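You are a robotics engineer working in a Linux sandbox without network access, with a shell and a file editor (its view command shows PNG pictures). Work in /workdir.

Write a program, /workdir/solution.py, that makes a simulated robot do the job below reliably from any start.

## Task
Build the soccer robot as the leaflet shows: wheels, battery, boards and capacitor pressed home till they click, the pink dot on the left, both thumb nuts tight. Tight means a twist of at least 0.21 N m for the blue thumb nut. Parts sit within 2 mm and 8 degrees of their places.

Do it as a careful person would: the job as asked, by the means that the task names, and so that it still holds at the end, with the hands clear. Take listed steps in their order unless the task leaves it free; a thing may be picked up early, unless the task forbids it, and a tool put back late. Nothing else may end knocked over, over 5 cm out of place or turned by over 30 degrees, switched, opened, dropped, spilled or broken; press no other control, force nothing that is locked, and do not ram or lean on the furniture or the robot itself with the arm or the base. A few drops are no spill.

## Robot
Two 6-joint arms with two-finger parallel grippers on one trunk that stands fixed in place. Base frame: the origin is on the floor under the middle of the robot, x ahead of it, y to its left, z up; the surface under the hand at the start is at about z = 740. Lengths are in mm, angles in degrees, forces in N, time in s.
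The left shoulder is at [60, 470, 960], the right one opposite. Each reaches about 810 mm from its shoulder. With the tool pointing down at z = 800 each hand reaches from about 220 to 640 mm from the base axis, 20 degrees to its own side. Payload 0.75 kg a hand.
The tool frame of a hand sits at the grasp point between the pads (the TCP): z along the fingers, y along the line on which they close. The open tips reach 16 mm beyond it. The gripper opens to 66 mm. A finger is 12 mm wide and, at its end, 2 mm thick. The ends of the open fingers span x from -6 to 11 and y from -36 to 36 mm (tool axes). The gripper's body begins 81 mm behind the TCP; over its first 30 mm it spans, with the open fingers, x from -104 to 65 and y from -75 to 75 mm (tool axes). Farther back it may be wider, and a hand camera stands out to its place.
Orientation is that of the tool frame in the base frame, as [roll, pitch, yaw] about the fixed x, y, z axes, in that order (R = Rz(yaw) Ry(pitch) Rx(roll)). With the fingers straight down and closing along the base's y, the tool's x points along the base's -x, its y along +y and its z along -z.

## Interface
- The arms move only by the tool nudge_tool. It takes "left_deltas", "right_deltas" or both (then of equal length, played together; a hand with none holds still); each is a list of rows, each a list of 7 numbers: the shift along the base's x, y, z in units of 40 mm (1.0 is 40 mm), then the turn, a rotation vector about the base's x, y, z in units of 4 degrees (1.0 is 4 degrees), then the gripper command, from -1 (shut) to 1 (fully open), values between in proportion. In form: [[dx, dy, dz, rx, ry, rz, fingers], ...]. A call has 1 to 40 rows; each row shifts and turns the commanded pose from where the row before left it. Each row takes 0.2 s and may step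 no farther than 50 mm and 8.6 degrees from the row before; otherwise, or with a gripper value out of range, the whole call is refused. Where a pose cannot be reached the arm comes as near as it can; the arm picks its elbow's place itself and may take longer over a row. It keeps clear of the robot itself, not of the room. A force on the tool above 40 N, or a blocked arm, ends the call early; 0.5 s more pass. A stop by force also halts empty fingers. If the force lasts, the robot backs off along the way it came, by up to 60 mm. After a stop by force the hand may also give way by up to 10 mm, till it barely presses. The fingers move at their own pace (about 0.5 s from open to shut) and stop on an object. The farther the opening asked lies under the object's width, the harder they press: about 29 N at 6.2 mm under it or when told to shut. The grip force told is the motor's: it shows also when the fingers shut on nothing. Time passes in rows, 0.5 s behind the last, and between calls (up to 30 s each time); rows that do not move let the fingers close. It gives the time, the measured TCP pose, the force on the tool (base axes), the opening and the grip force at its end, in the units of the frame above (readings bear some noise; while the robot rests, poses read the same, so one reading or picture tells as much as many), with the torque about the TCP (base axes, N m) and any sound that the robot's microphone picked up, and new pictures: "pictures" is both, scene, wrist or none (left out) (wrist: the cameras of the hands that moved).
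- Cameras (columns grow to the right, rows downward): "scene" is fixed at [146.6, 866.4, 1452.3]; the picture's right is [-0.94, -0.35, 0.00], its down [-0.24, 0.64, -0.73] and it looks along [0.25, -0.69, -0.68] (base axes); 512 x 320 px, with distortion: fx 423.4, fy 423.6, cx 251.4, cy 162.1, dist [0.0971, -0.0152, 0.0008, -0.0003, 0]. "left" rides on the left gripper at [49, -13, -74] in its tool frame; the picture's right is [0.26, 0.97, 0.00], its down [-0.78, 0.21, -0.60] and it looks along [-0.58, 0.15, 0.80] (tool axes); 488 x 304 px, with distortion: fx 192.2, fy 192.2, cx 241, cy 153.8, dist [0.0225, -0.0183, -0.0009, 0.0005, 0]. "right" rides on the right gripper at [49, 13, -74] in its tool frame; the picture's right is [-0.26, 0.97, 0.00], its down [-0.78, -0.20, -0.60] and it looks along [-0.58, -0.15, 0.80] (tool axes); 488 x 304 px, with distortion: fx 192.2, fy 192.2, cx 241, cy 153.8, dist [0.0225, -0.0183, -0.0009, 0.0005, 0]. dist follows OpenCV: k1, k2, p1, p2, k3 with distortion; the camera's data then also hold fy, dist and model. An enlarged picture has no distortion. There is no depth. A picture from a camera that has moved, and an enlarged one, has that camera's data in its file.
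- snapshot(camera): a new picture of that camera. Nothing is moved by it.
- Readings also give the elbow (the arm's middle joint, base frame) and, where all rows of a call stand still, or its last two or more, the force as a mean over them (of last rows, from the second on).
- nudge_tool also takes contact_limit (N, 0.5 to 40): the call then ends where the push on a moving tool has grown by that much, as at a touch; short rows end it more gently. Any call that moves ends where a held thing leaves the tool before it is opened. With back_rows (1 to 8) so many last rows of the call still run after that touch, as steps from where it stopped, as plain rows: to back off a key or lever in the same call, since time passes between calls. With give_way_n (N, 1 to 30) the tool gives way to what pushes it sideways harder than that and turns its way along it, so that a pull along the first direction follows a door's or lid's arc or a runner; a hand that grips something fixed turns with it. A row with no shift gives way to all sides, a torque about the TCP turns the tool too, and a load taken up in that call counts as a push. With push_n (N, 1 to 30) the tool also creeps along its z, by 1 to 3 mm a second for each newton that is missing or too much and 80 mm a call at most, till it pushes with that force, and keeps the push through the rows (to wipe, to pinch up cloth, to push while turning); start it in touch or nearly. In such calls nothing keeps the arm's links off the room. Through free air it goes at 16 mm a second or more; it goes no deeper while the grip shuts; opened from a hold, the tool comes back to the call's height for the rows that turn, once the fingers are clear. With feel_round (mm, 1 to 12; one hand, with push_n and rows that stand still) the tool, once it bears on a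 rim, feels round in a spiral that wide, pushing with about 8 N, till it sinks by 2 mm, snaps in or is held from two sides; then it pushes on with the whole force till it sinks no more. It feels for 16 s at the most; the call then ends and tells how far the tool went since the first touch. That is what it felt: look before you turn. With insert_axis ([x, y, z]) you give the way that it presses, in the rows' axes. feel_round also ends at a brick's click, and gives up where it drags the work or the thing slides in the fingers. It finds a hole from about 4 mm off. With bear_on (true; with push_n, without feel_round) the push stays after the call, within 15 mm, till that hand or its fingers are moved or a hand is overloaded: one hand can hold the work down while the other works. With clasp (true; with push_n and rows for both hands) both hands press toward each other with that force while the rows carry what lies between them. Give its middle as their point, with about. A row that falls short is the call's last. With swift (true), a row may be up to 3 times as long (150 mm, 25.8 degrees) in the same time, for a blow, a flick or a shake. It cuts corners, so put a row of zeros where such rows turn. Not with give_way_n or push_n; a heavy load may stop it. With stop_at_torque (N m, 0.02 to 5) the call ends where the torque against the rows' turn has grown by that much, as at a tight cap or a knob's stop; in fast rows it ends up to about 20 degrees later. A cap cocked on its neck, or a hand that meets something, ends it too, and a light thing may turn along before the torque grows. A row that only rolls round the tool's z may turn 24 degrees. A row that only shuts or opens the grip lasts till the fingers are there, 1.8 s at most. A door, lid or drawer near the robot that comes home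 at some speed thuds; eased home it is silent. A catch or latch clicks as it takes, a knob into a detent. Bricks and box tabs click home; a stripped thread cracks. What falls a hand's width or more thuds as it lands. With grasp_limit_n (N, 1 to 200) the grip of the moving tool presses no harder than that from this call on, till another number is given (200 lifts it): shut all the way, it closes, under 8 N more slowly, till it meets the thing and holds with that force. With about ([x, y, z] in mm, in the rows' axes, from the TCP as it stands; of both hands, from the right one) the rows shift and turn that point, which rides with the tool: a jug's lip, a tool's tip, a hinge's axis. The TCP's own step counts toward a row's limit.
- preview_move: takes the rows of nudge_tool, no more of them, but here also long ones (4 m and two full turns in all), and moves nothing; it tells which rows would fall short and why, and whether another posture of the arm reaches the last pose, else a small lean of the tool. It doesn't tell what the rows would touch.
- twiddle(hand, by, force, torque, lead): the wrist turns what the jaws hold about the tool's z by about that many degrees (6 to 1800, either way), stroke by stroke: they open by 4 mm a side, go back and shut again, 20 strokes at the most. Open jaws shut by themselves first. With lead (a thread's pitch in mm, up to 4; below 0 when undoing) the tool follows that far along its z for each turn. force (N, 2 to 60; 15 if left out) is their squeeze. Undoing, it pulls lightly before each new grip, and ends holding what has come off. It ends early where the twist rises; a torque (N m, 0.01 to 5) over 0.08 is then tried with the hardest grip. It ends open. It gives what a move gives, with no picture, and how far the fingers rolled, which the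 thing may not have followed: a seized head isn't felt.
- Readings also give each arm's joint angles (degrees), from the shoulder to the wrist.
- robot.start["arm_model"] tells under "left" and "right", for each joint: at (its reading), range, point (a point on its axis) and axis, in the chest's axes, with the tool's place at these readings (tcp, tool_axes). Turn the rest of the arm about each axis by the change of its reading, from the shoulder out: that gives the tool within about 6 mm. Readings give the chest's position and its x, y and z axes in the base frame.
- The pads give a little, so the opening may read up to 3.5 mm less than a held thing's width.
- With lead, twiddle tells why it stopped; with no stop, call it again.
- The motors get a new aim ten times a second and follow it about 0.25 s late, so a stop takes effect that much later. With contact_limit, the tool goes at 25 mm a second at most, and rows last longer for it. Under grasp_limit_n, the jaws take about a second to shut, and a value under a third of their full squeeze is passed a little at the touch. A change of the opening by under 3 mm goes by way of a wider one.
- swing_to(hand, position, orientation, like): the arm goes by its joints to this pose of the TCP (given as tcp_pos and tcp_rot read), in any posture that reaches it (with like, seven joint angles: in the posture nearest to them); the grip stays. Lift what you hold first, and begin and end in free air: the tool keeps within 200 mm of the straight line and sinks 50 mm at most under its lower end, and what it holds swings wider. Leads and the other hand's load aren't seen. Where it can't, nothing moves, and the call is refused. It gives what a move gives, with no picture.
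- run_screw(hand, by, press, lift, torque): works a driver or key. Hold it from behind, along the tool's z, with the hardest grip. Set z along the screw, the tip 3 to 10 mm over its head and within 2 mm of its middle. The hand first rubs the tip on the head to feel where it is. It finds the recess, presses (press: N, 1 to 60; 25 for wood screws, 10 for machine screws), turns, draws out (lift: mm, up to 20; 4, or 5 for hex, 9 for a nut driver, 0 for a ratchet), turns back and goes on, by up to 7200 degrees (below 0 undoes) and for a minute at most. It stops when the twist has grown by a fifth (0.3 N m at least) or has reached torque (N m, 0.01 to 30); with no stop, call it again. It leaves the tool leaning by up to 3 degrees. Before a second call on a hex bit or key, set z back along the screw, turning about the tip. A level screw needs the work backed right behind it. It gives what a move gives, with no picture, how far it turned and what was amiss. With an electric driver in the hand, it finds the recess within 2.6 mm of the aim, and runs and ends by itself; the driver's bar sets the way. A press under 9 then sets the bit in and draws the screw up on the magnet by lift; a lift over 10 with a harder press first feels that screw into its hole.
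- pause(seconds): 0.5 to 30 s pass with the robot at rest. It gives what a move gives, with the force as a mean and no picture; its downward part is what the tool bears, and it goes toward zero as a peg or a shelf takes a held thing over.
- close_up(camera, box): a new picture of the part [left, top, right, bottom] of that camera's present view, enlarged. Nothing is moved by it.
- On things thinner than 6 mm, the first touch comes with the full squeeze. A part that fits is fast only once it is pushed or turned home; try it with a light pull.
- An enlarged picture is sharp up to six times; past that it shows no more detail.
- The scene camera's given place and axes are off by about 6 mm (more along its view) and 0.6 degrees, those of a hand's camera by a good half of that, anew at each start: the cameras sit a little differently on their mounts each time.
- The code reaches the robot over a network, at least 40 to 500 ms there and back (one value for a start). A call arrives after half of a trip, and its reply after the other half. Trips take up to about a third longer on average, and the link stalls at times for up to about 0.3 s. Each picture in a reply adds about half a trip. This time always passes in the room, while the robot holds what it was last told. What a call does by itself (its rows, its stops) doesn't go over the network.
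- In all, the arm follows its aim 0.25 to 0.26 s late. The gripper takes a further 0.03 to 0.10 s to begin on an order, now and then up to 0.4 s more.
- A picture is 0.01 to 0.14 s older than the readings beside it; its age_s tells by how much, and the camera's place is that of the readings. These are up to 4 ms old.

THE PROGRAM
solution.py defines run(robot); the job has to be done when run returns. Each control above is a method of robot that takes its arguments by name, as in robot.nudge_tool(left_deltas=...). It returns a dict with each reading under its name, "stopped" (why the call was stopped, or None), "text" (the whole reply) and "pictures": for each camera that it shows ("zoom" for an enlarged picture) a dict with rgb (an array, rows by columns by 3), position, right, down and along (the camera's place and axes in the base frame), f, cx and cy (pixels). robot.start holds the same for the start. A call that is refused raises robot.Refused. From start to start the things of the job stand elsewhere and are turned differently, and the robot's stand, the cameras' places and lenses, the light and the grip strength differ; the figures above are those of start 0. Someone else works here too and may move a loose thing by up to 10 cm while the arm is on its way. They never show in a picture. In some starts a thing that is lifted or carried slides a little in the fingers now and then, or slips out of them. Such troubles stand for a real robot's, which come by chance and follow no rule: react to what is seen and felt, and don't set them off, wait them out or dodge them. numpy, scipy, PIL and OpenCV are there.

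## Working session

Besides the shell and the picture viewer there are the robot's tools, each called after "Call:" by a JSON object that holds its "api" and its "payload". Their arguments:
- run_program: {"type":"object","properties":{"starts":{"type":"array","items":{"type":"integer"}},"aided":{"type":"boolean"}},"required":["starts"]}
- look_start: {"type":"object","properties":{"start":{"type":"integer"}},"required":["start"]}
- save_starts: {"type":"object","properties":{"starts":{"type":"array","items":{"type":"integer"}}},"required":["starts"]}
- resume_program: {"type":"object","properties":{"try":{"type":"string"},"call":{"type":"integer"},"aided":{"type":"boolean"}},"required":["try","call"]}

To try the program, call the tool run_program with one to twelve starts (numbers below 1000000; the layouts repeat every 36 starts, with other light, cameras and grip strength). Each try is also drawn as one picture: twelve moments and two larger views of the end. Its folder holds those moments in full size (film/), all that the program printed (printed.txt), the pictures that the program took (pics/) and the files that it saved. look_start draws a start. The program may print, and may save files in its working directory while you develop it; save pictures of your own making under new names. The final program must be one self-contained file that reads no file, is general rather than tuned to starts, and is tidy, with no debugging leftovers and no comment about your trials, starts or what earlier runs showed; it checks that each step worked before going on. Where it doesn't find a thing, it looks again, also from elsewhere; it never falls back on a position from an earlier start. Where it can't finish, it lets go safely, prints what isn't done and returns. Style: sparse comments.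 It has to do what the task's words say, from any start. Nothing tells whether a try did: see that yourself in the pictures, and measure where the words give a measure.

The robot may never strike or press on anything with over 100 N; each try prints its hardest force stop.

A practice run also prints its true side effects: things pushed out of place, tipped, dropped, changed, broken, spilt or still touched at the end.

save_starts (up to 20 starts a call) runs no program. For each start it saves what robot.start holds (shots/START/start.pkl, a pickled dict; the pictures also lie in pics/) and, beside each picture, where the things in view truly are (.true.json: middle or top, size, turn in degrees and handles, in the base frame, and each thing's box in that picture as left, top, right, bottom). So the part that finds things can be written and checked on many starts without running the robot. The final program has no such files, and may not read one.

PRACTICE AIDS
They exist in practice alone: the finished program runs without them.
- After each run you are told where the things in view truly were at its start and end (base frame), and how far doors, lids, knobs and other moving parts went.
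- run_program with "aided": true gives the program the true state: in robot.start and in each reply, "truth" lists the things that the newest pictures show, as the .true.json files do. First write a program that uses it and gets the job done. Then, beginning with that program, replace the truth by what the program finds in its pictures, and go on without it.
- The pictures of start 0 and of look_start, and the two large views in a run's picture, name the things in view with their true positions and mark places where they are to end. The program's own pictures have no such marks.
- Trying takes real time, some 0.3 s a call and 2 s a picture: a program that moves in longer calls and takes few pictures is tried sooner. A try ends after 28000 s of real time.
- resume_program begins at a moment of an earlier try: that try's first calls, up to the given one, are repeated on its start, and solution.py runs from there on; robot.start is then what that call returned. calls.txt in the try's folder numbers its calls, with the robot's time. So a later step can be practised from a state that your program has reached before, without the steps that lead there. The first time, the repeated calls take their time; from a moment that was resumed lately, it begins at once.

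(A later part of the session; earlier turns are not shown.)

```bash
cd /workdir && cat dev/parts.py dev/tools.py dev/arm0.py dev/t3.py dev/c1.py dev/mont.py; cat py
```

```text
# ---------------------------------------------------------------- the parts, each in a frame of its own (mm)

TABLE = 740.
PLATE = 34.5
CRADLES = (45, -45, 125, -125)
RODS = ((5, 66), (5, -66))
ROD_TOP = 95.
DECK_TOP = 30.5
SOCKETS = {'red': (50, 26, 20.3), 'blue': (50, -28, 14.3), 'capacitor': (-44, 26, 8.3)}


def polygon(r, n, phase=0.):
    a = np.radians(np.arange(n) * 360 / n + phase)
    return np.c_[r * np.cos(a), r * np.sin(a)]


def wall(s, a, b, at, thick, height, T=EYE):
    """A black wall from x=a to b with its inner face at y=at and a lead-in along its top."""
    section = ((at, 0), (at + thick, 0), (at + thick, height), (at + 0.75 * thick, height), (at, height - 1.9))
    s.hull([(x, y, z) for x in (a, b) for y, z in section], 'black', T)


def chassis_shape():
    s = Shape()
    half = [(-73, 50), (-20.3, 86.9), (0, 90), (18, 88), (34, 83), (83, 34), (88, 18)]
    s.prism(half + [(90, 0)] + [(x, -y) for x, y in half], -4, 0, 'plate', edges=False)
    for a in CRADLES:
        T = spin(Z, a - 90)
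        s.box(-8, 8, 29.2, 80.6, 0, 0.5, 'mat', T)
        wall(s, -7, 7, 29.2, -2.6, 17.5, T)
        for k in (1, -1):
            for u in (36.5, 73.5):
                wall(s, u - 3.4, u + 3.4, k * 13.1, k * 2.6, 17.4, spin(Z, a))
            wall(s, k * 5.2, k * 12.8, 80.6, 2.6, 15.2, T)
    wall(s, -15.9, 15.9, 27.7, -2.6, 8.7, spin(Z, 90))
    for k in (1, -1):
        wall(s, -35.8, -27.7, k * 13.35, k * 2.6, 8.5)
        wall(s, -68.3, -60.2, k * 13.35, k * 2.6, 8.5)
        wall(s, k * 4.6, k * 15.9, 68.3, 2.6, 8.7, spin(Z, 90))
    for x, y in RODS:
        s.prism(polygon(6.95, 6), 0, 26.5, 'brass', pose((x, y, 0)))
        s.cyl(3, 26.5, ROD_TOP - 1.5, 'steel', pose((x, y, 0)), 's')
    s.prism(polygon(5.15, 6), 0, 26.5, 'brass', pose((70, 0, 0)))
    return s.done()


def deck_shape():
    s = Shape()
    a = np.linspace(-1, 1, 41) * np.arccos(-66 / 82)
    rim = np.c_[82 * np.cos(a), 82 * np.sin(a)]
    s.prism(rim, -4, 0, 'green', edges=False)
    s.segs += [np.c_[rim[[i - 1, i]], [0, 0]] for i in range(len(rim))]
    pocket = pose((5, 0, 0))
    wall(s, -19, 19, 35.3, 2.7, 11, pocket)
    for k in (1, -1):
        s.dot(3.4, 5, 66 * k, 0, 'hole')
        wall(s, k * 6.5, k * 19, -35.3, -2.7, 11, pocket)
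        for j in (1, -1):
            wall(s, j * 15.1, j * 35.3, 16.3, 2.7, 11, pocket @ spin(Z, 90 * k))
    s.box(-2, 12, -45, -40.2, 0, 9.9, 'yellow')
    for x, y, half in SOCKETS.values():
        T = spin(Z, -90, (x, y, 0))
        wall(s, -half - 2.6, half + 2.6, 3.3, 2.6, 8.7, T)
        for k in (1, -1):
            wall(s, k * 3.2, k * (half + 2.6), -3.3, -2.6, 8.7, T)
            wall(s, -3.3, 3.3, k * half, k * 2.6, 8.7, pose((x, y, 0)))
    s.box(-54, -30, -36.2, -11.8, 0, 2, 'steel', edges=False)
    for k in range(-3, 4):
        s.box(-54, -30, -24.85 + 3.8 * k, -23.15 + 3.8 * k, 2, 16, 'steel', edges=abs(k) == 3)
    for x, y, a, b in ((69, 14, 3, 6), (70, -12, 4, 4), (31, 59, 5, 3), (-25.5, 51.5, 4.5, 4.5), (-27.8, 4.5, 6, 3.5),
                       (-29, -51, 3, 5), (30, -58, 4, 4)):
        s.box(x - a, x + a, y - b, y + b, 0, 1.2, 'mat')
    return s.done()


SHAPES = {'chassis': chassis_shape(), 'deck': deck_shape()}
import pickle, glob, sys, time, json
for f in ('kin', 'vis'):
    exec(compile(open(f'/workdir/dev/{f}.py').read(), f'/workdir/dev/{f}.py', 'exec'))
np.set_printoptions(precision=2, suppress=True, linewidth=200)

def overlay(view, things, k=2, others=(), text=''):
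    im = cv2.resize(view.rgb[..., ::-1], None, fx=k, fy=k, interpolation=cv2.INTER_CUBIC)
    im = (255 * (im / 255.) ** 0.7).astype(np.uint8)
    for i, (shape, T) in enumerate(things):
        e = Edges(view, shape, T, list(others) + things[:i] + things[i + 1:], gap=3, most=3000)
        if not len(e.P): continue
        _, uv, _, off, q = e.search(T, 2., 1.)
        for p, o, qq in zip(uv, off, q):
            x, y = ((p + .5) * k - .5).round().astype(int)
            im[y:y + 1 + (k > 1), x:x + 1 + (k > 1)] = (0, 255, 0) if qq > .25 and abs(o) < 1.3 else (0, 0, 255)
    cv2.putText(im, text, (3, 13), 0, 0.45, (0, 255, 255), 1)
    return im

def sheet(ims, cols, out='/workdir/v/m.png'):
    h = max(i.shape[0] for i in ims); w = max(i.shape[1] for i in ims)
    M = np.zeros(((len(ims) + cols - 1) // cols * h, cols * w, 3), np.uint8)
    for k, i in enumerate(ims): M[k // cols * h:k // cols * h + i.shape[0], k % cols * w:k % cols * w + i.shape[1]] = i
    cv2.imwrite(out, M)

def loadpic(path):
    d = json.load(open(path[:-4] + '.json')); d['rgb'] = cv2.imread(path)[..., ::-1].copy()
    return d

def bundle(build, P, free, items, iters=6, reach=4., prior=1.0, slack=(30, 30, 30, 10, 10, 10), verbose=True):
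    """items: [view, T, others]; refines P[free] and each T."""
    P0 = dict(P)
    for it in range(iters):
        r = max(2., reach / 1.4 ** it)
        shape = build(P)
        var = [build({**P, k: P[k] + 0.02}) for k in free]
        n = len(free); m = len(items)
        H = np.zeros((n + 6 * m,) * 2); g = np.zeros(n + 6 * m)
        H[:n, :n] += np.eye(n) / prior ** 2; g[:n] -= np.array([P[k] - P0[k] for k in free]) / prior ** 2
        tot = hit = 0
        for i, item in enumerate(items):
            view, T, others = item[:3]
            e = Edges(view, shape, T, others, gap=3, most=2000)
            W, uv, across, off, q = e.search(T, r, 1.)
            eye = apply(inv(T), view.T[:3, 3])
            Jp = np.array([((view.project(apply(T, s.outline(eye, 1, e.counts)[0][e.index])) - uv) * across).sum(1) / 0.02 for s in var]).reshape(n, -1).T
            Jp[np.abs(Jp) > 60] = 0
            J = np.c_[Jp, edge_rows(view, W, across, apply(T, shape.mid))]
            w = e.weight * q / (1 + (off / (0.5 * r)) ** 2) ** 2
            idx = np.r_[np.arange(n), n + 6 * i + np.arange(6)]
            H[np.ix_(idx, idx)] += J.T @ (J * w[:, None]); g[idx] += J.T @ (w * off)
            H[np.ix_(idx[n:], idx[n:])] += np.diag(1 / np.square(np.array(item[3] if len(item) > 3 else slack, float)))
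            tot += e.weight.sum(); hit += (e.weight * (q > .25) * (np.abs(off) < 1.3)).sum()
        d = np.linalg.solve(H, g) * 1.3
        for k, v in zip(free, d): P[k] = P[k] + v
        for i, item in enumerate(items): item[1] = nudged(item[1], d[n + 6 * i:n + 6 * i + 6], apply(item[1], shape.mid))
    if verbose: print('share %.3f' % (hit / tot), ' '.join(f'{k}={P[k]:.2f}' for k in free))
    return P

def wall(s, a, b, at, t, h, c, T=EYE, mat='black'):
    """A wall from x=a to b whose inner face is y=at; t (signed) is its thickness, c the height of its lead-in."""
    s.hull([(x, y, z) for x in (a, b) for y, z in ((at, 0), (at + t, 0), (at + t, h), (at + t * 0.75, h), (at, h - c))], mat, T)
import pickle
def rd(r, side):
    return pose(r[side + '_tcp_pos'], Rot.from_euler('xyz', r[side + '_tcp_rot'], degrees=True).as_matrix())
class Arm:
    def __init__(s, robot, side):
        s.robot, s.side, s.grip = robot, side, 1.
        s.read(robot.start); s.cmd = s.T.copy()
        s.cam = inv(s.T) @ View(robot.start['pictures'][side]).read
        s.trim = np.zeros((2, 6))
    def read(s, r):
        s.T = rd(r, s.side); s.q = ik(s.side, s.T); s.r = r
    def swing(s, T):
        r = s.robot.swing_to(hand=s.side, position=T[:3, 3].tolist(), orientation=Rot.from_matrix(T[:3, :3]).as_euler('xyz', degrees=True).tolist())
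        s.cmd = T; s.read(r)
    def send(s, poses, **kw):
        rows = []
        for T in poses:
            rows.append([*map(float, np.r_[(T[:3, 3] - s.cmd[:3, 3]) / 40, rotvec(T[:3, :3] @ s.cmd[:3, :3].T) / 4]), s.grip]); s.cmd = T
        r = s.robot.nudge_tool(**{s.side + '_deltas': rows}, **kw); s.read(r); return r
    def lead(s, q):
        pts, ax, T = chain(s.side, q)
        out = lambda p: np.hypot(*(p - SHOULDER[s.side])[:2])
        load = (0.3 * out(pts[2]) + 0.4 * out(pts[3]) + 0.3 * out(T[:3, 3])) / 400
        bias = np.array([0, -1.35 * load, -0.38, 0, 0, 0]); band = np.array([.12, .5 + .45 * load, .3, .12, .22, .15])
        return np.array([bias - band, bias + band])
    def settle(s, goal, mode, n=5):
        errs = []
        for it in range(n):
            e = goal - s.q
            tol = np.array([.03, .03, .05, .1, .08, .15])
            lead = s.lead(goal) + s.trim
            go = np.abs(e) > tol; up = (e > 0).astype(int)
            qc = np.where(go, goal + lead[up, np.arange(6)], s.q + lead.mean(0))
            T = fk(s.side, qc)
            if mode == 'swing': s.swing(T)
            elif mode == 'detour': s.send([fk(s.side, qc + (lead.mean(0) - lead[up, np.arange(6)]) * go + [0, 0, 0, 0, 0, 0]), T, T])
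            else: s.send([T, T])
            s.trim[up, np.arange(6)] += 0.7 * go * (goal - s.q)
            G = fk(s.side, goal)
            errs.append((np.linalg.norm(G[:3, 3] - s.T[:3, 3]), np.linalg.norm(rotvec(G[:3, :3] @ s.T[:3, :3].T))))
        return errs
    def zoom(s, P, half):
        v = View(dict(rgb=np.zeros((304, 488, 3), 'u1'), f=192.2, cx=241, cy=153.8, position=Z, right=X, down=Y, along=Z), s.T @ s.cam)
        u = v.project(P); h = max(25, half * v.f / apply(inv(v.T), P)[2])
        return s.robot.close_up(camera=s.side, box=[float(max(0, u[0] - 1.6 * h)), float(max(0, u[1] - h)), float(min(488, u[0] + 1.6 * h)), float(min(304, u[1] + h))])['pictures']['zoom']
    def view_pose(s, c, yaw, tilt, roll, d, uv=(241, 55)):
        dd = np.asarray(c) - SHOULDER[s.side]
        R = turn(Z * (np.degrees(np.arctan2(dd[1], dd[0])) + yaw)) @ turn(-Y * tilt) @ DOWN @ turn(Z * roll)
        ray = s.cam[:3, :3] @ unit([(uv[0] - 241) / 192.2, (uv[1] - 153.8) / 192.2, 1])
        return pose(c - R @ (ray * d + s.cam[:3, 3]) + 10 * Z, R)
def run(robot):
    L, A = Arm(robot, 'left'), Arm(robot, 'right')
    log = []; f = open('log.txt', 'w')
    print(robot.preview_move(left_deltas=[[0, 0, 0, 0, 0, 0, 1]]), file=f)
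    c = np.array([450, 40, 790.])
    for arm, other in ((L, A), (A, L)):
        other.swing(pose([330, other.T[1, 3] / abs(other.T[1, 3]) * 450, 1050], DOWN))
        for v in ((0, 20, 0), (30, 40, 0), (-30, 40, 0), (0, 25, 150), (0, 25, -100)):
            arm.swing(arm.view_pose(c, *v, 280)); log.append(('ch', arm.side, arm.T, arm.zoom(c, 95)))
    A.swing(pose([400, -130, 1000], turn(Z * 65) @ turn(-Y * 85) @ DOWN))
    for a in (0, 90, 170, -90):
        L.swing(pose([450, 60, 960], turn(Z * (a - 35)) @ DOWN))
        log.append(('gr', L.T, A.T, A.zoom(L.T[:3, 3] + 70 * Z, 110)))
    L.swing(pose([330, 450, 1050], DOWN))
    A.swing(pose([330, -450, 1000], DOWN))
    for g in (1, 0.7, -0.25, -1):
        for arm in (L, A):
            arm.grip = g; r = arm.send([arm.cmd] * 4, pictures='wrist')
            log.append(('fi', arm.side, arm.T, r['pictures'][arm.side], r[arm.side + '_grip_width']))
    rng = np.random.default_rng(0)
    L.swing(pose([470, 100, 950], turn(Z * -40) @ turn(Y * -25) @ DOWN))
    for mode in ('nudge', 'swing', 'detour'):
        t = L.r['clock']
        E = [L.settle(ik('left', nudged(L.T, rng.normal(size=6) * [3, 3, 3, 1, 1, 1], L.T[:3, 3])), mode, 4) for k in range(6)]
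        print(mode, L.r['clock'] - t, np.round(np.array(E)[..., 0], 1).tolist(), np.round(np.array(E)[..., 1].mean(0), 2), L.trim.round(2), file=f)
    f.close()
    pickle.dump(log, open('log.pkl', 'wb'))
exec(open('/workdir/dev/tools.py').read())
from scipy.optimize import least_squares
Tc = pickle.load(open('v/ch2.pkl', 'rb'))[1]; Td = pickle.load(open('v/dk1.pkl', 'rb'))[1]
for si, st in enumerate((0, 13)):
    L = pickle.load(open(f'runs/008_start{st}/log.pkl', 'rb'))
    Ts = Td[8 * si:8 * si + 8] + Tc[14 * si:14 * si + 14]
    for side in ('right', 'left'):
        D = []
        for i, (l, T) in enumerate(zip(L, Ts)):
            if l['side'] != side: continue
            v = View(l['pic']); tool = pose(l['p'], l['R'])
            D.append((ik(side, tool), inv(tool) @ v.read, inv(v.read) @ T, i < 8))
        if si == 0: print(side, 'cam in tool', np.mean([d[1] for d in D], 0)[:3].round(4).tolist())
        for mode in ('offs', 'offs+base', 'offs+base+sag'):
            def res(x):
                out = []
                for q, C, M, dk in D:
                    pts, ax, T = chain(side, q)
                    tq = np.array([np.cross(T[:3, 3] - T[:3, 2] * 100 - p, -Z) @ a for p, a in zip(pts, ax)]) / 500
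                    W = pose(x[12:15], turn(x[15:18])) if 'base' in mode else EYE
                    W = pose(SHOULDER[side]) @ W @ pose(-SHOULDER[side])
                    O = W @ fk(side, q + x[:6] + (x[21:27] * tq if 'sag' in mode else 0)) @ C @ pose(x[6:9], turn(x[9:12])) @ M
                    ref = np.array([525, -185 + 50 * si, 760]) if dk else np.array([450, 35 + 50 * si, 773]) + x[18:21]
                    out.append(np.r_[O[:3, 3] - ref, rotvec(O) * 3])
                return np.r_[np.ravel(out), x / np.r_[[4] * 6, [3] * 3, [.4] * 3, [10] * 3, [3] * 3, [10] * 3, [3] * 6]]
            r = least_squares(res, np.zeros(27)); e = r.fun[:-27].reshape(-1, 6) / [1, 1, 1, 3, 3, 3]
            print(st, side, mode, 'rms', np.sqrt((e ** 2).mean(0)), '\n    ', r.x[:6], r.x[6:12], r.x[12:18], r.x[18:21], r.x[21:])
import sys, cv2, numpy as np, glob
def mont(files, cols, out, scale=1, rot=False):
    ims=[]
    for f in files:
        im=cv2.imread(f)
        if rot: im=im[::-1,::-1].copy()
        if scale!=1: im=cv2.resize(im,None,fx=scale,fy=scale,interpolation=cv2.INTER_CUBIC if scale>1 else cv2.INTER_AREA)
        cv2.putText(im,f.split('/')[-1][:-4],(3,13),0,0.45,(0,255,255),1)
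        ims.append(im)
    h=max(i.shape[0] for i in ims); w=max(i.shape[1] for i in ims)
    rows=(len(ims)+cols-1)//cols
    M=np.zeros((rows*h,cols*w,3),np.uint8)
    for k,i in enumerate(ims): M[k//cols*h:k//cols*h+i.shape[0],k%cols*w:k%cols*w+i.shape[1]]=i
    cv2.imwrite(out,M)
if __name__=='__main__':
    a=sys.argv
    mont(a[4:],int(a[1]),'/workdir/v/m.png',float(a[2]),a[3]=='r')
#!/bin/bash
export OMP_NUM_THREADS=1 OPENBLAS_NUM_THREADS=1; exec python3 "$@"
```

View /workdir/start0/pics/000_scene.png

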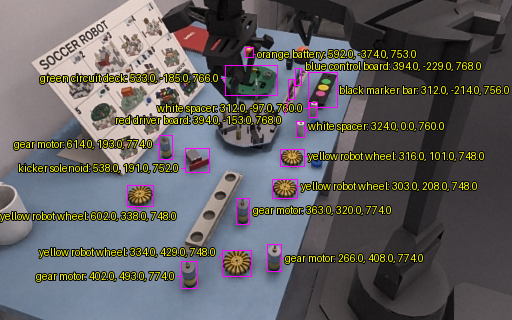

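```bash
cd /workdir && ls runs/011_start0 runs/011_start0/pics runs/007_start0/pics runs/005_start0/pics runs/006_start0/pics shots/0 shots/0/pics; ./py -c "
import json
for k in ('scene','left','right'):
    d=json.load(open(f'shots/0/pics/000_{k}.true.json'))
    print(k)
    for t in (d if isinstance(d,list) else d.get('things',d)): print('  ',t)
" | cut -c1-330 | head -60
```

```text
runs/005_start0/pics:
000_left.json
000_left.png
000_right.json
000_right.png
000_scene.json
000_scene.png
003_right.json
003_right.png
004_zoom.json
004_zoom.png
005_zoom.json
005_zoom.png
007_zoom.json
007_zoom.png
008_zoom.json
008_zoom.png
010_right.json
010_right.png
011_zoom.json
011_zoom.png
012_zoom.json
012_zoom.png
013_zoom.json
013_zoom.png
015_zoom.json
015_zoom.png
017_right.json
017_right.png
018_zoom.json
018_zoom.png
019_zoom.json
019_zoom.png
020_zoom.json
020_zoom.png
021_zoom.json
021_zoom.png

runs/006_start0/pics:
000_left.json
000_left.png
000_right.json
000_right.png
000_scene.json
000_scene.png
003_right.json
003_right.png
004_zoom.json
004_zoom.png
006_zoom.json
006_zoom.png
008_right.json
008_right.png
009_zoom.json
009_zoom.png
012_right.json
012_right.png
013_zoom.json
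013_zoom.png
015_right.json
015_right.png
016_zoom.json
016_zoom.png
019_right.json
019_right.png
020_zoom.json
020_zoom.png

runs/007_start0/pics:
000_left.json
000_left.png
000_right.json
000_right.png
000_scene.json
000_scene.png
002_zoom.json
002_zoom.png
005_zoom.json
005_zoom.png
007_zoom.json
007_zoom.png
010_zoom.json
010_zoom.png
012_zoom.json
012_zoom.png
015_zoom.json
015_zoom.png
017_zoom.json
017_zoom.png
020_zoom.json
020_zoom.png
024_zoom.json
024_zoom.png
026_zoom.json
026_zoom.png
029_zoom.json
029_zoom.png
031_zoom.json
031_zoom.png
034_zoom.json
034_zoom.png
036_zoom.json
036_zoom.png
039_zoom.json
039_zoom.png
041_zoom.json
041_zoom.png
044_zoom.json
044_zoom.png
046_zoom.json
046_zoom.png
049_zoom.json
049_zoom.png
051_zoom.json
051_zoom.png

runs/011_start0:
calls.txt
film
film.png
log.txt
pics
printed.txt
solution.py

runs/011_start0/pics:
000_left.json
000_left.png
000_right.json
000_right.png
000_scene.json
000_scene.png
004_zoom.json
004_zoom.png
007_zoom.json
007_zoom.png
009_zoom.json
009_zoom.png
012_zoom.json
012_zoom.png
014_zoom.json
014_zoom.png
018_zoom.json
018_zoom.png
021_zoom.json
021_zoom.png
024_zoom.json
024_zoom.png
026_zoom.json
026_zoom.png
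029_zoom.json
029_zoom.png
033_zoom.json
033_zoom.png
035_zoom.json
035_zoom.png

shots/0:
pics
start.pkl

shots/0/pics:
000_left.json
000_left.png
000_left.true.json
000_right.json
000_right.png
000_right.true.json
000_scene.json
000_scene.png
000_scene.true.json
scene
   {'name': 'gear motor', 'centre': [363.0, 320.0, 774.0], 'size': [25.0, 25.0, 68.0], 'yaw': -22.0, 'tilt': 0, 'foot_top_z': [740.0, 808.0], 'box': [236, 198, 249, 224]}
   {'name': 'gear motor', 'centre': [266.0, 408.0, 774.0], 'size': [25.0, 25.0, 68.0], 'yaw': 68.0, 'tilt': 0, 'foot_top_z': [740.0, 808.0], 'box': [267, 244, 281, 271]}
   {'name': 'gear motor', 'centre': [402.0, 493.0, 774.0], 'size': [25.0, 25.0, 68.0], 'yaw': 175.0, 'tilt': 0, 'foot_top_z': [740.0, 808.0], 'box': [181, 261, 197, 288]}
   {'name': 'gear motor', 'centre': [614.0, 193.0, 774.0], 'size': [25.0, 25.0, 68.0], 'yaw': 171.0, 'tilt': 0, 'foot_top_z': [740.0, 808.0], 'box': [159, 135, 172, 159]}
   {'name': 'kicker solenoid', 'centre': [538.0, 191.0, 752.0], 'size': [52.0, 52.0, 24.0], 'yaw': -128.0, 'tilt': 0, 'foot_top_z': [740.0, 764.0], 'box': [185, 148, 209, 172]}
   {'name': 'green circuit deck', 'centre': [533.0, -185.0, 766.0], 'size': [164.0, 148.0, 20.0], 'yaw': -90.0, 'tilt': 0, 'foot_top_z': [756.0, 776.0], 'box': [225, 65, 277, 95]}
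   {'name': 'black marker bar', 'centre': [312.0, -214.0, 756.0], 'size': [164.0, 44.0, 8.0], 'yaw': -91.0, 'tilt': 0, 'foot_top_z': [752.0, 760.0], 'box': [308, 72, 337, 107]}
   {'name': 'white spacer', 'centre': [324.0, 0.0, 760.0], 'size': [18.0, 18.0, 40.0], 'yaw': 126.0, 'tilt': 0, 'foot_top_z': [740.0, 780.0], 'box': [296, 121, 304, 137]}
   {'name': 'white spacer', 'centre': [312.0, -97.0, 760.0], 'size': [18.0, 18.0, 40.0], 'yaw': -149.0, 'tilt': 0, 'foot_top_z': [740.0, 780.0], 'box': [309, 102, 317, 117]}
   {'name': 'yellow robot wheel', 'centre': [316.0, 101.0, 748.0], 'size': [56.0, 56.0, 16.0], 'yaw': 0.0, 'tilt': 0, 'foot_top_z': [740.0, 756.0], 'box': [280, 149, 304, 166]}
   {'name': 'yellow robot wheel', 'centre': [303.0, 208.0, 748.0], 'size': [56.0, 56.0, 16.0], 'yaw': -36.0, 'tilt': 0, 'foot_top_z': [740.0, 756.0], 'box': [272, 179, 297, 198]}
   {'name': 'yellow robot wheel', 'centre': [334.0, 429.0, 748.0], 'size': [56.0, 56.0, 16.0], 'yaw': -77.0, 'tilt': 0, 'foot_top_z': [740.0, 756.0], 'box': [222, 250, 251, 276]}
   {'name': 'yellow robot wheel', 'centre': [602.0, 338.0, 748.0], 'size': [56.0, 56.0, 16.0], 'yaw': 90.0, 'tilt': 0, 'foot_top_z': [740.0, 756.0], 'box': [127, 185, 153, 206]}
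   {'name': 'orange battery', 'centre': [592.0, -374.0, 753.0], 'size': [75.0, 32.0, 26.0], 'yaw': -86.0, 'tilt': 0, 'foot_top_z': [740.0, 766.0], 'box': [245, 47, 253, 57]}
   {'name': 'red driver board', 'centre': [394.0, -153.0, 768.0], 'size': [48.0, 8.0, 48.0], 'yaw': -90.0, 'tilt': 0, 'foot_top_z': [744.0, 792.0], 'box': [288, 79, 294, 99]}
   {'name': 'blue control board', 'centre': [394.0, -229.0, 768.0], 'size': [36.0, 8.0, 48.0], 'yaw': -90.0, 'tilt': 0, 'foot_top_z': [744.0, 792.0], 'box': [295, 68, 301, 85]}
left
   {'name': 'gear motor', 'centre': [363.0, 320.0, 774.0], 'size': [25.0, 25.0, 68.0], 'yaw': -22.0, 'tilt': 0, 'foot_top_z': [740.0, 808.0], 'box': [263, 46, 281, 66]}
   {'name': 'gear motor', 'centre': [266.0, 408.0, 774.0], 'size': [25.0, 25.0, 68.0], 'yaw': 68.0, 'tilt': 0, 'foot_top_z': [740.0, 808.0], 'box': [337, -9, 370, 15]}
   {'name': 'gear motor', 'centre': [402.0, 493.0, 774.0], 'size': [25.0, 25.0, 68.0], 'yaw': 175.0, 'tilt': 0, 'foot_top_z': [740.0, 808.0], 'box': [336, 97, 360, 118]}
   {'name': 'gear motor', 'centre': [614.0, 193.0, 774.0], 'size': [25.0, 25.0, 68.0], 'yaw': 171.0, 'tilt': 0, 'foot_top_z': [740.0, 808.0], 'box': [167, 146, 184, 168]}
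   {'name': 'kicker solenoid', 'centre': [538.0, 191.0, 752.0], 'size': [52.0, 52.0, 24.0], 'yaw': -128.0, 'tilt': 0, 'foot_top_z': [740.0, 764.0], 'box': [176, 108, 200, 137]}
   {'name': 'green circuit deck', 'centre': [533.0, -185.0, 766.0], 'size': [164.0, 148.0, 20.0], 'yaw': -90.0, 'tilt': 0, 'foot_top_z': [756.0, 776.0], 'box': [-16, 26, 23, 106]}
   {'name': 'black marker bar', 'centre': [312.0, -214.0, 756.0], 'size': [164.0, 44.0, 8.0], 'yaw': -91.0, 'tilt': 0, 'foot_top_z': [752.0, 760.0]}
   {'name': 'white spacer', 'centre': [324.0, 0.0, 760.0], 'size': [18.0, 18.0, 40.0], 'yaw': 126.0, 'tilt': 0, 'foot_top_z': [740.0, 780.0]}
   {'name': 'white spacer', 'centre': [312.0, -97.0, 760.0], 'size': [18.0, 18.0, 40.0], 'yaw': -149.0, 'tilt': 0, 'foot_top_z': [740.0, 780.0]}
   {'name': 'yellow robot wheel', 'centre': [316.0, 101.0, 748.0], 'size': [56.0, 56.0, 16.0], 'yaw': 0.0, 'tilt': 0, 'foot_top_z': [740.0, 756.0], 'box': [131, -14, 154, -6]}
   {'name': 'yellow robot wheel', 'centre': [303.0, 208.0, 748.0], 'size': [56.0, 56.0, 16.0], 'yaw': -36.0, 'tilt': 0, 'foot_top_z': [740.0, 756.0], 'box': [197, -15, 234, 9]}
   {'name': 'yellow robot wheel', 'centre': [334.0, 429.0, 748.0], 'size': [56.0, 56.0, 16.0], 'yaw': -77.0, 'tilt': 0, 'foot_top_z': [740.0, 756.0], 'box': [318, 38, 352, 74]}
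   {'name': 'yellow robot wheel', 'centre': [602.0, 338.0, 748.0], 'size': [56.0, 56.0, 16.0], 'yaw': 90.0, 'tilt': 0, 'foot_top_z': [740.0, 756.0], 'box': [228, 152, 251, 172]}
   {'name': 'orange battery', 'centre': [592.0, -374.0, 753.0], 'size': [75.0, 32.0, 26.0], 'yaw': -86.0, 'tilt': 0, 'foot_top_z': [740.0, 766.0]}
   {'name': 'red driver board', 'centre': [394.0, -153.0, 768.0], 'size': [48.0, 8.0, 48.0], 'yaw': -90.0, 'tilt': 0, 'foot_top_z': [744.0, 792.0]}
   {'name': 'blue control board', 'centre': [394.0, -229.0, 768.0], 'size': [36.0, 8.0, 48.0], 'yaw': -90.0, 'tilt': 0, 'foot_top_z': [744.0, 792.0]}
right
   {'name': 'gear motor', 'centre': [363.0, 320.0, 774.0], 'size': [25.0, 25.0, 68.0], 'yaw': -22.0, 'tilt': 0, 'foot_top_z': [740.0, 808.0]}
   {'name': 'gear motor', 'centre': [266.0, 408.0, 774.0], 'size': [25.0, 25.0, 68.0], 'yaw': 68.0, 'tilt': 0, 'foot_top_z': [740.0, 808.0]}
   {'name': 'gear motor', 'centre': [402.0, 493.0, 774.0], 'size': [25.0, 25.0, 68.0], 'yaw': 175.0, 'tilt': 0, 'foot_top_z': [740.0, 808.0]}
   {'name': 'gear motor', 'centre': [614.0, 193.0, 774.0], 'size': [25.0, 25.0, 68.0], 'yaw': 171.0, 'tilt': 0, 'foot_top_z': [740.0, 808.0]}
   {'name': 'kicker solenoid', 'centre': [538.0, 191.0, 752.0], 'size': [52.0, 52.0, 24.0], 'yaw': -128.0, 'tilt': 0, 'foot_top_z': [740.0, 764.0]}
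   {'name': 'green circuit deck', 'centre': [533.0, -185.0, 766.0], 'size': [164.0, 148.0, 20.0], 'yaw': -90.0, 'tilt': 0, 'foot_top_z': [756.0, 776.0], 'box': [177, 135, 260, 197]}
   {'name': 'black marker bar', 'centre': [312.0, -214.0, 756.0], 'size': [164.0, 44.0, 8.0], 'yaw': -91.0, 'tilt': 0, 'foot_top_z': [752.0, 760.0], 'box': [83, 25, 206, 94]}
   {'name': 'white spacer', 'centre': [324.0, 0.0, 760.0], 'size': [18.0, 18.0, 40.0], 'yaw': 126.0, 'tilt': 0, 'foot_top_z': [740.0, 780.0], 'box': [289, 6, 313, 26]}
   {'name': 'white spacer', 'centre': [312.0, -97.0, 760.0], 'size': [18.0, 18.0, 40.0], 'yaw': -149.0, 'tilt': 0, 'foot_top_z': [740.0, 780.0], 'box': [215, 25, 231, 43]}
   {'name': 'yellow robot wheel', 'centre': [316.0, 101.0, 748.0], 'size': [56.0, 56.0, 16.0], 'yaw': 0.0, 'tilt': 0, 'foot_top_z': [740.0, 756.0], 'box': [357, -14, 401, 7]}
   {'name': 'yellow robot wheel', 'centre': [303.0, 208.0, 748.0], 'size': [56.0, 56.0, 16.0], 'yaw': -36.0, 'tilt': 0, 'foot_top_z': [740.0, 756.0]}
   {'name': 'yellow robot wheel', 'centre': [334.0, 429.0, 748.0], 'size': [56.0, 56.0, 16.0], 'yaw': -77.0, 'tilt': 0, 'foot_top_z': [740.0, 756.0]}
   {'name': 'yellow robot wheel', 'centre': [602.0, 338.0, 748.0], 'size': [56.0, 56.0, 16.0], 'yaw': 90.0, 'tilt': 0, 'foot_top_z': [740.0, 756.0]}
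   {'name': 'orange battery', 'centre': [592.0, -374.0, 753.0], 'size': [75.0, 32.0, 26.0], 'yaw': -86.0, 'tilt': 0, 'foot_top_z': [740.0, 766.0], 'box': [156, 195, 174, 215]}
   {'name': 'red driver board', 'centre': [394.0, -153.0, 768.0], 'size': [48.0, 8.0, 48.0], 'yaw': -90.0, 'tilt': 0, 'foot_top_z': [744.0, 792.0], 'box': [190, 97, 223, 119]}
   {'name': 'blue control board', 'centre': [394.0, -229.0, 768.0], 'size': [36.0, 8.0, 48.0], 'yaw': -90.0, 'tilt': 0, 'foot_top_z': [744.0, 792.0], 'box': [148, 112, 176, 131]}
```

```bash
cd /workdir && python3 dev/mont.py 4 1 r $(ls runs/007_start0/pics/*_zoom.png) && cp v/m.png v/parts.png && python3 dev/mont.py 2 1.5 n runs/011_start0/pics/033_zoom.png runs/011_start0/pics/035_zoom.png runs/011_start0/pics/000_left.png runs/011_start0/pics/004_zoom.png
```

```text
(no output)
```

View /workdir/v/parts.png

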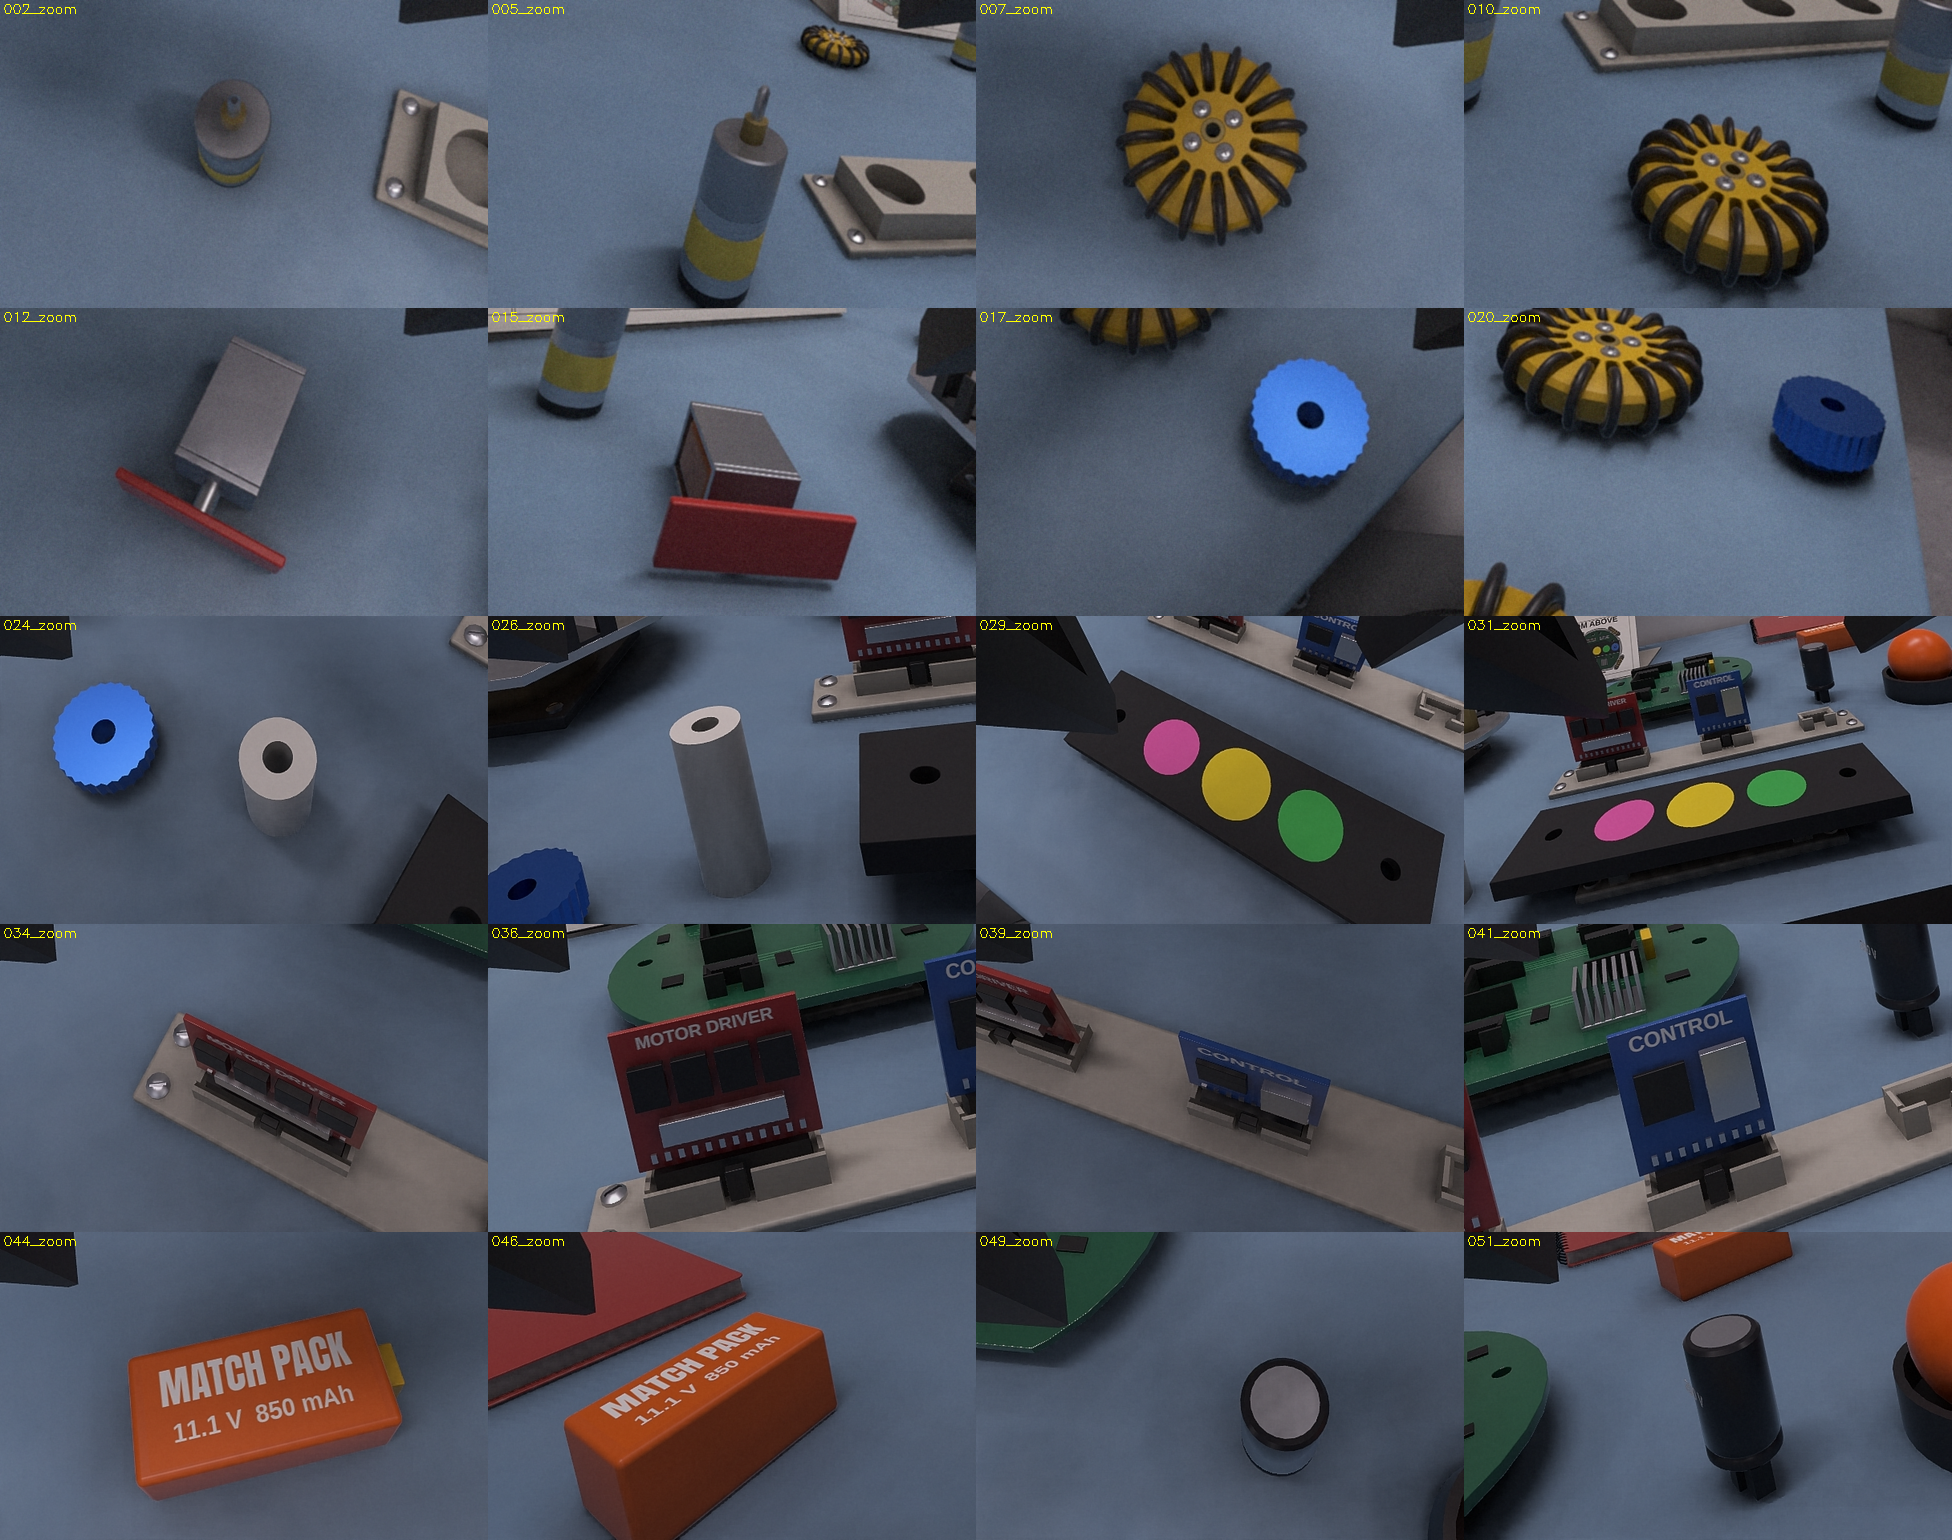

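View /workdir/v/m.png

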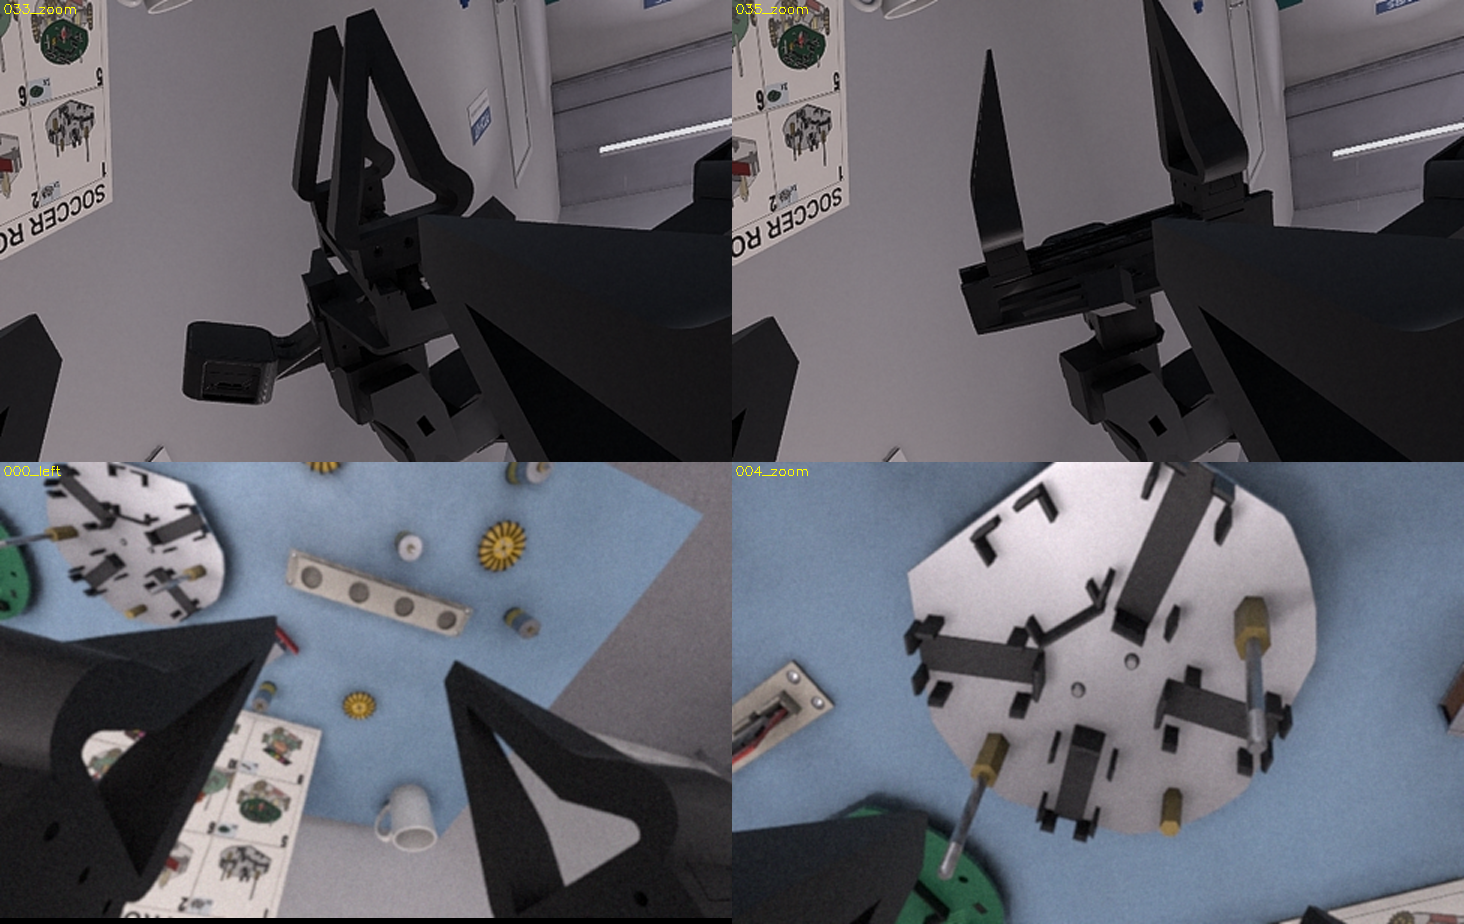

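```bash
cd /workdir && cat > dev/lay.py <<'E'
import json, numpy as np
def layout(s):
    seen = {}
    for k in ('scene', 'left', 'right'):
        d = json.load(open(f'/workdir/shots/{s}/pics/000_{k}.true.json'))
        for t in (d if isinstance(d, list) else d['things']): seen[t['name'], tuple(t['centre'])] = t
    return list(seen.values())
if __name__ == '__main__':
    for s in range(20):
        L = layout(s)
        red = [t for t in L if 'red' in t['name']]
        o = np.array(red[0]['centre'][:2]) - (394, -153) if red else np.zeros(2)
        short = lambda n: {'gear motor': 'M', 'kicker solenoid': 'K', 'green circuit deck': 'D', 'black marker bar': 'bar', 'white spacer': 'S', 'yellow robot wheel': 'W', 'orange battery': 'B'}.get(n, n.split()[-1])
        print(s, o, ' '.join(f"{short(t['name'])}({t['centre'][0]-o[0]:.0f},{t['centre'][1]-o[1]:.0f}" + (f",y{t['yaw']:.0f}" if short(t['name']) in ('D', 'bar', 'B', 'K') else '') + (f",T{t['tilt']}" if t['tilt'] > 3 else '') + ')' for t in L if 'board' not in t['name']))
E
./py dev/lay.py
```

```text
0 [0. 0.] M(363,320) M(266,408) M(402,493) M(614,193) K(538,191,y-128) D(533,-185,y-90) bar(312,-214,y-91) S(324,0) S(312,-97) W(316,101) W(303,208) W(334,429) W(602,338) B(592,-374,y-86)
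1 [50.  0.] M(455,156) M(282,356) M(516,224) M(282,168) K(668,388,y66) D(512,-245,y93,T9) bar(315,-215,y-90) S(264,232) S(322,-331) W(351,188) W(352,278) W(350,398) W(577,330) B(503,-407,y-152)
2 [   0. -100.] M(518,262) M(595,244) M(274,204) M(274,-60) K(619,492,y-87) D(533,-185,y-90) bar(314,-215,y-91) S(331,-69) S(584,37) W(363,209) W(313,290) W(343,381) W(597,359) B(555,-339,y28)
3 [50.  0.] M(269,413) M(246,338) M(582,25) M(620,337) K(518,257,y-9) D(525,-198,y21) bar(307,-212,y-92) S(562,194) S(260,180) W(340,211) W(342,327) W(355,439) W(563,418) B(538,-419,y34)
4 [0. 0.] M(516,333) M(698,276) M(514,493) K(423,172,y118) D(499,-188,y-177) bar(310,-218,y-87) S(290,72) S(525,173) W(289,202) W(350,288) W(309,364) W(356,497) B(546,-372,y118) capacitor(368,-281)
5 [100.  50.] M(596,270) M(491,348) M(378,369) M(265,164) K(584,127,y-6) D(533,-185,y-90) bar(308,-212,y-92) S(487,166) S(348,-69) W(322,205) W(297,351) W(315,478) W(513,418) B(541,-369,y-88)
6 [100.   0.] M(275,383) M(541,508) M(248,275) M(589,397) K(525,252,y-97) D(553,-219,y-163) bar(315,-215,y-90) S(331,-85) S(436,-86) W(283,198) W(341,287) W(398,533) W(502,367) B(608,-433,y84)
7 [50.  0.] M(270,156) M(497,389,T90) M(655,266) M(542,208) K(600,105,y56) D(568,-177,y176,T10) bar(315,-215,y-90) S(526,364) S(304,13) W(354,186) W(321,319) W(356,479) W(542,295) B(516,-321,y11)
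8 [   0. -150.] M(401,464) M(625,419) M(580,36) M(290,-14) K(336,495,y112) D(532,-147,y-176,T12) bar(307,-213,y-95) S(333,433) S(305,37) W(286,245) W(377,278) W(272,354) W(535,384) B(589,-309,y-91)
9 [ 0. 50.] M(482,158) M(487,388) M(583,90) M(573,-37) K(565,-94,y86) D(534,-234,y-77,T9) bar(315,-215,y-90) S(374,336) S(377,-82) W(293,164) W(294,304) W(310,441) W(683,322) B(581,-400,y-144)
10 [  0. -50.] M(309,462) M(687,414) M(628,32) M(484,438) K(594,189,y61) D(549,-156,y-93) bar(315,-215,y-90) S(492,251) S(513,159) W(318,229) W(308,313) W(304,391) W(584,390) B(615,-334,y173)
11 [  0. -50.] M(500,477) M(430,405) M(292,224) M(585,103) K(566,177,y-104) D(533,-185,y-90) bar(305,-212,y-95) S(517,285) S(359,-85) W(371,192) W(311,330) W(359,491) W(628,383) B(541,-422,y33)
12 [0. 0.] M(486,526) M(294,177) M(604,316) M(388,447) K(515,205,y-57) D(561,-172,y-8,T11) bar(315,-215,y-90) S(518,305) S(349,169) W(360,104) W(285,341) W(279,476) W(560,430) B(515,-313,y59)
13 [ 0. 50.] M(306,144) M(386,463) M(624,410) M(612,63) K(514,224,y-91) D(533,-185,y-90) bar(308,-212,y-87) S(329,64) S(431,-81) W(274,217) W(355,241) W(325,347) W(559,394) B(538,-401,y-166)
14 [  0. -50.] M(367,417) M(458,528) M(539,196) M(611,220) K(578,74,y-80) D(533,-185,y-90) bar(315,-215,y-90) S(333,-20) S(428,-82) W(348,190) W(296,284) W(298,398) W(599,349) B(566,-366,y-36)
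15 [ 50. -50.] M(493,323) M(374,490) M(615,338) M(292,259) K(611,236,y41) D(495,-149,y91,T11) bar(307,-215,y-89) S(287,-79) S(323,14) W(368,181) W(312,352) W(307,469) W(681,412) B(556,-330,y-146) capacitor(447,-319,T90)
16 [50. 50.] M(576,40) M(305,87) M(408,161) M(426,-114) K(589,228,y150) D(539,-156,y83) bar(309,-213,y-84) S(507,187) S(435,-326) W(328,220) W(291,362) W(372,353) W(612,398) B(568,-354,y-115)
17 [  50. -100.] M(516,333) M(325,68) M(565,214) M(287,125) K(591,-14,y-14) D(533,-185,y-90) bar(310,-215,y-86) S(266,205) S(350,-78) W(366,215) W(314,361) W(336,484) B(519,-382,y130) capacitor(395,-291)
18 [ 0. 50.] M(294,160) M(492,263) M(630,166) M(502,452) K(620,81,y113) D(521,-166,y-156) bar(309,-213,y-93) S(319,454) S(364,-233) W(378,148) W(340,246) W(306,349) W(569,364) B(538,-396,y172)
19 [   0. -150.] M(291,402) M(369,196) M(327,-64) M(478,498) K(605,50,y81) D(566,-194,y-91) bar(315,-215,y-90) S(628,108) S(281,-90) W(280,132) W(302,259) W(371,421) W(557,345) B(570,-419,y-165)
```

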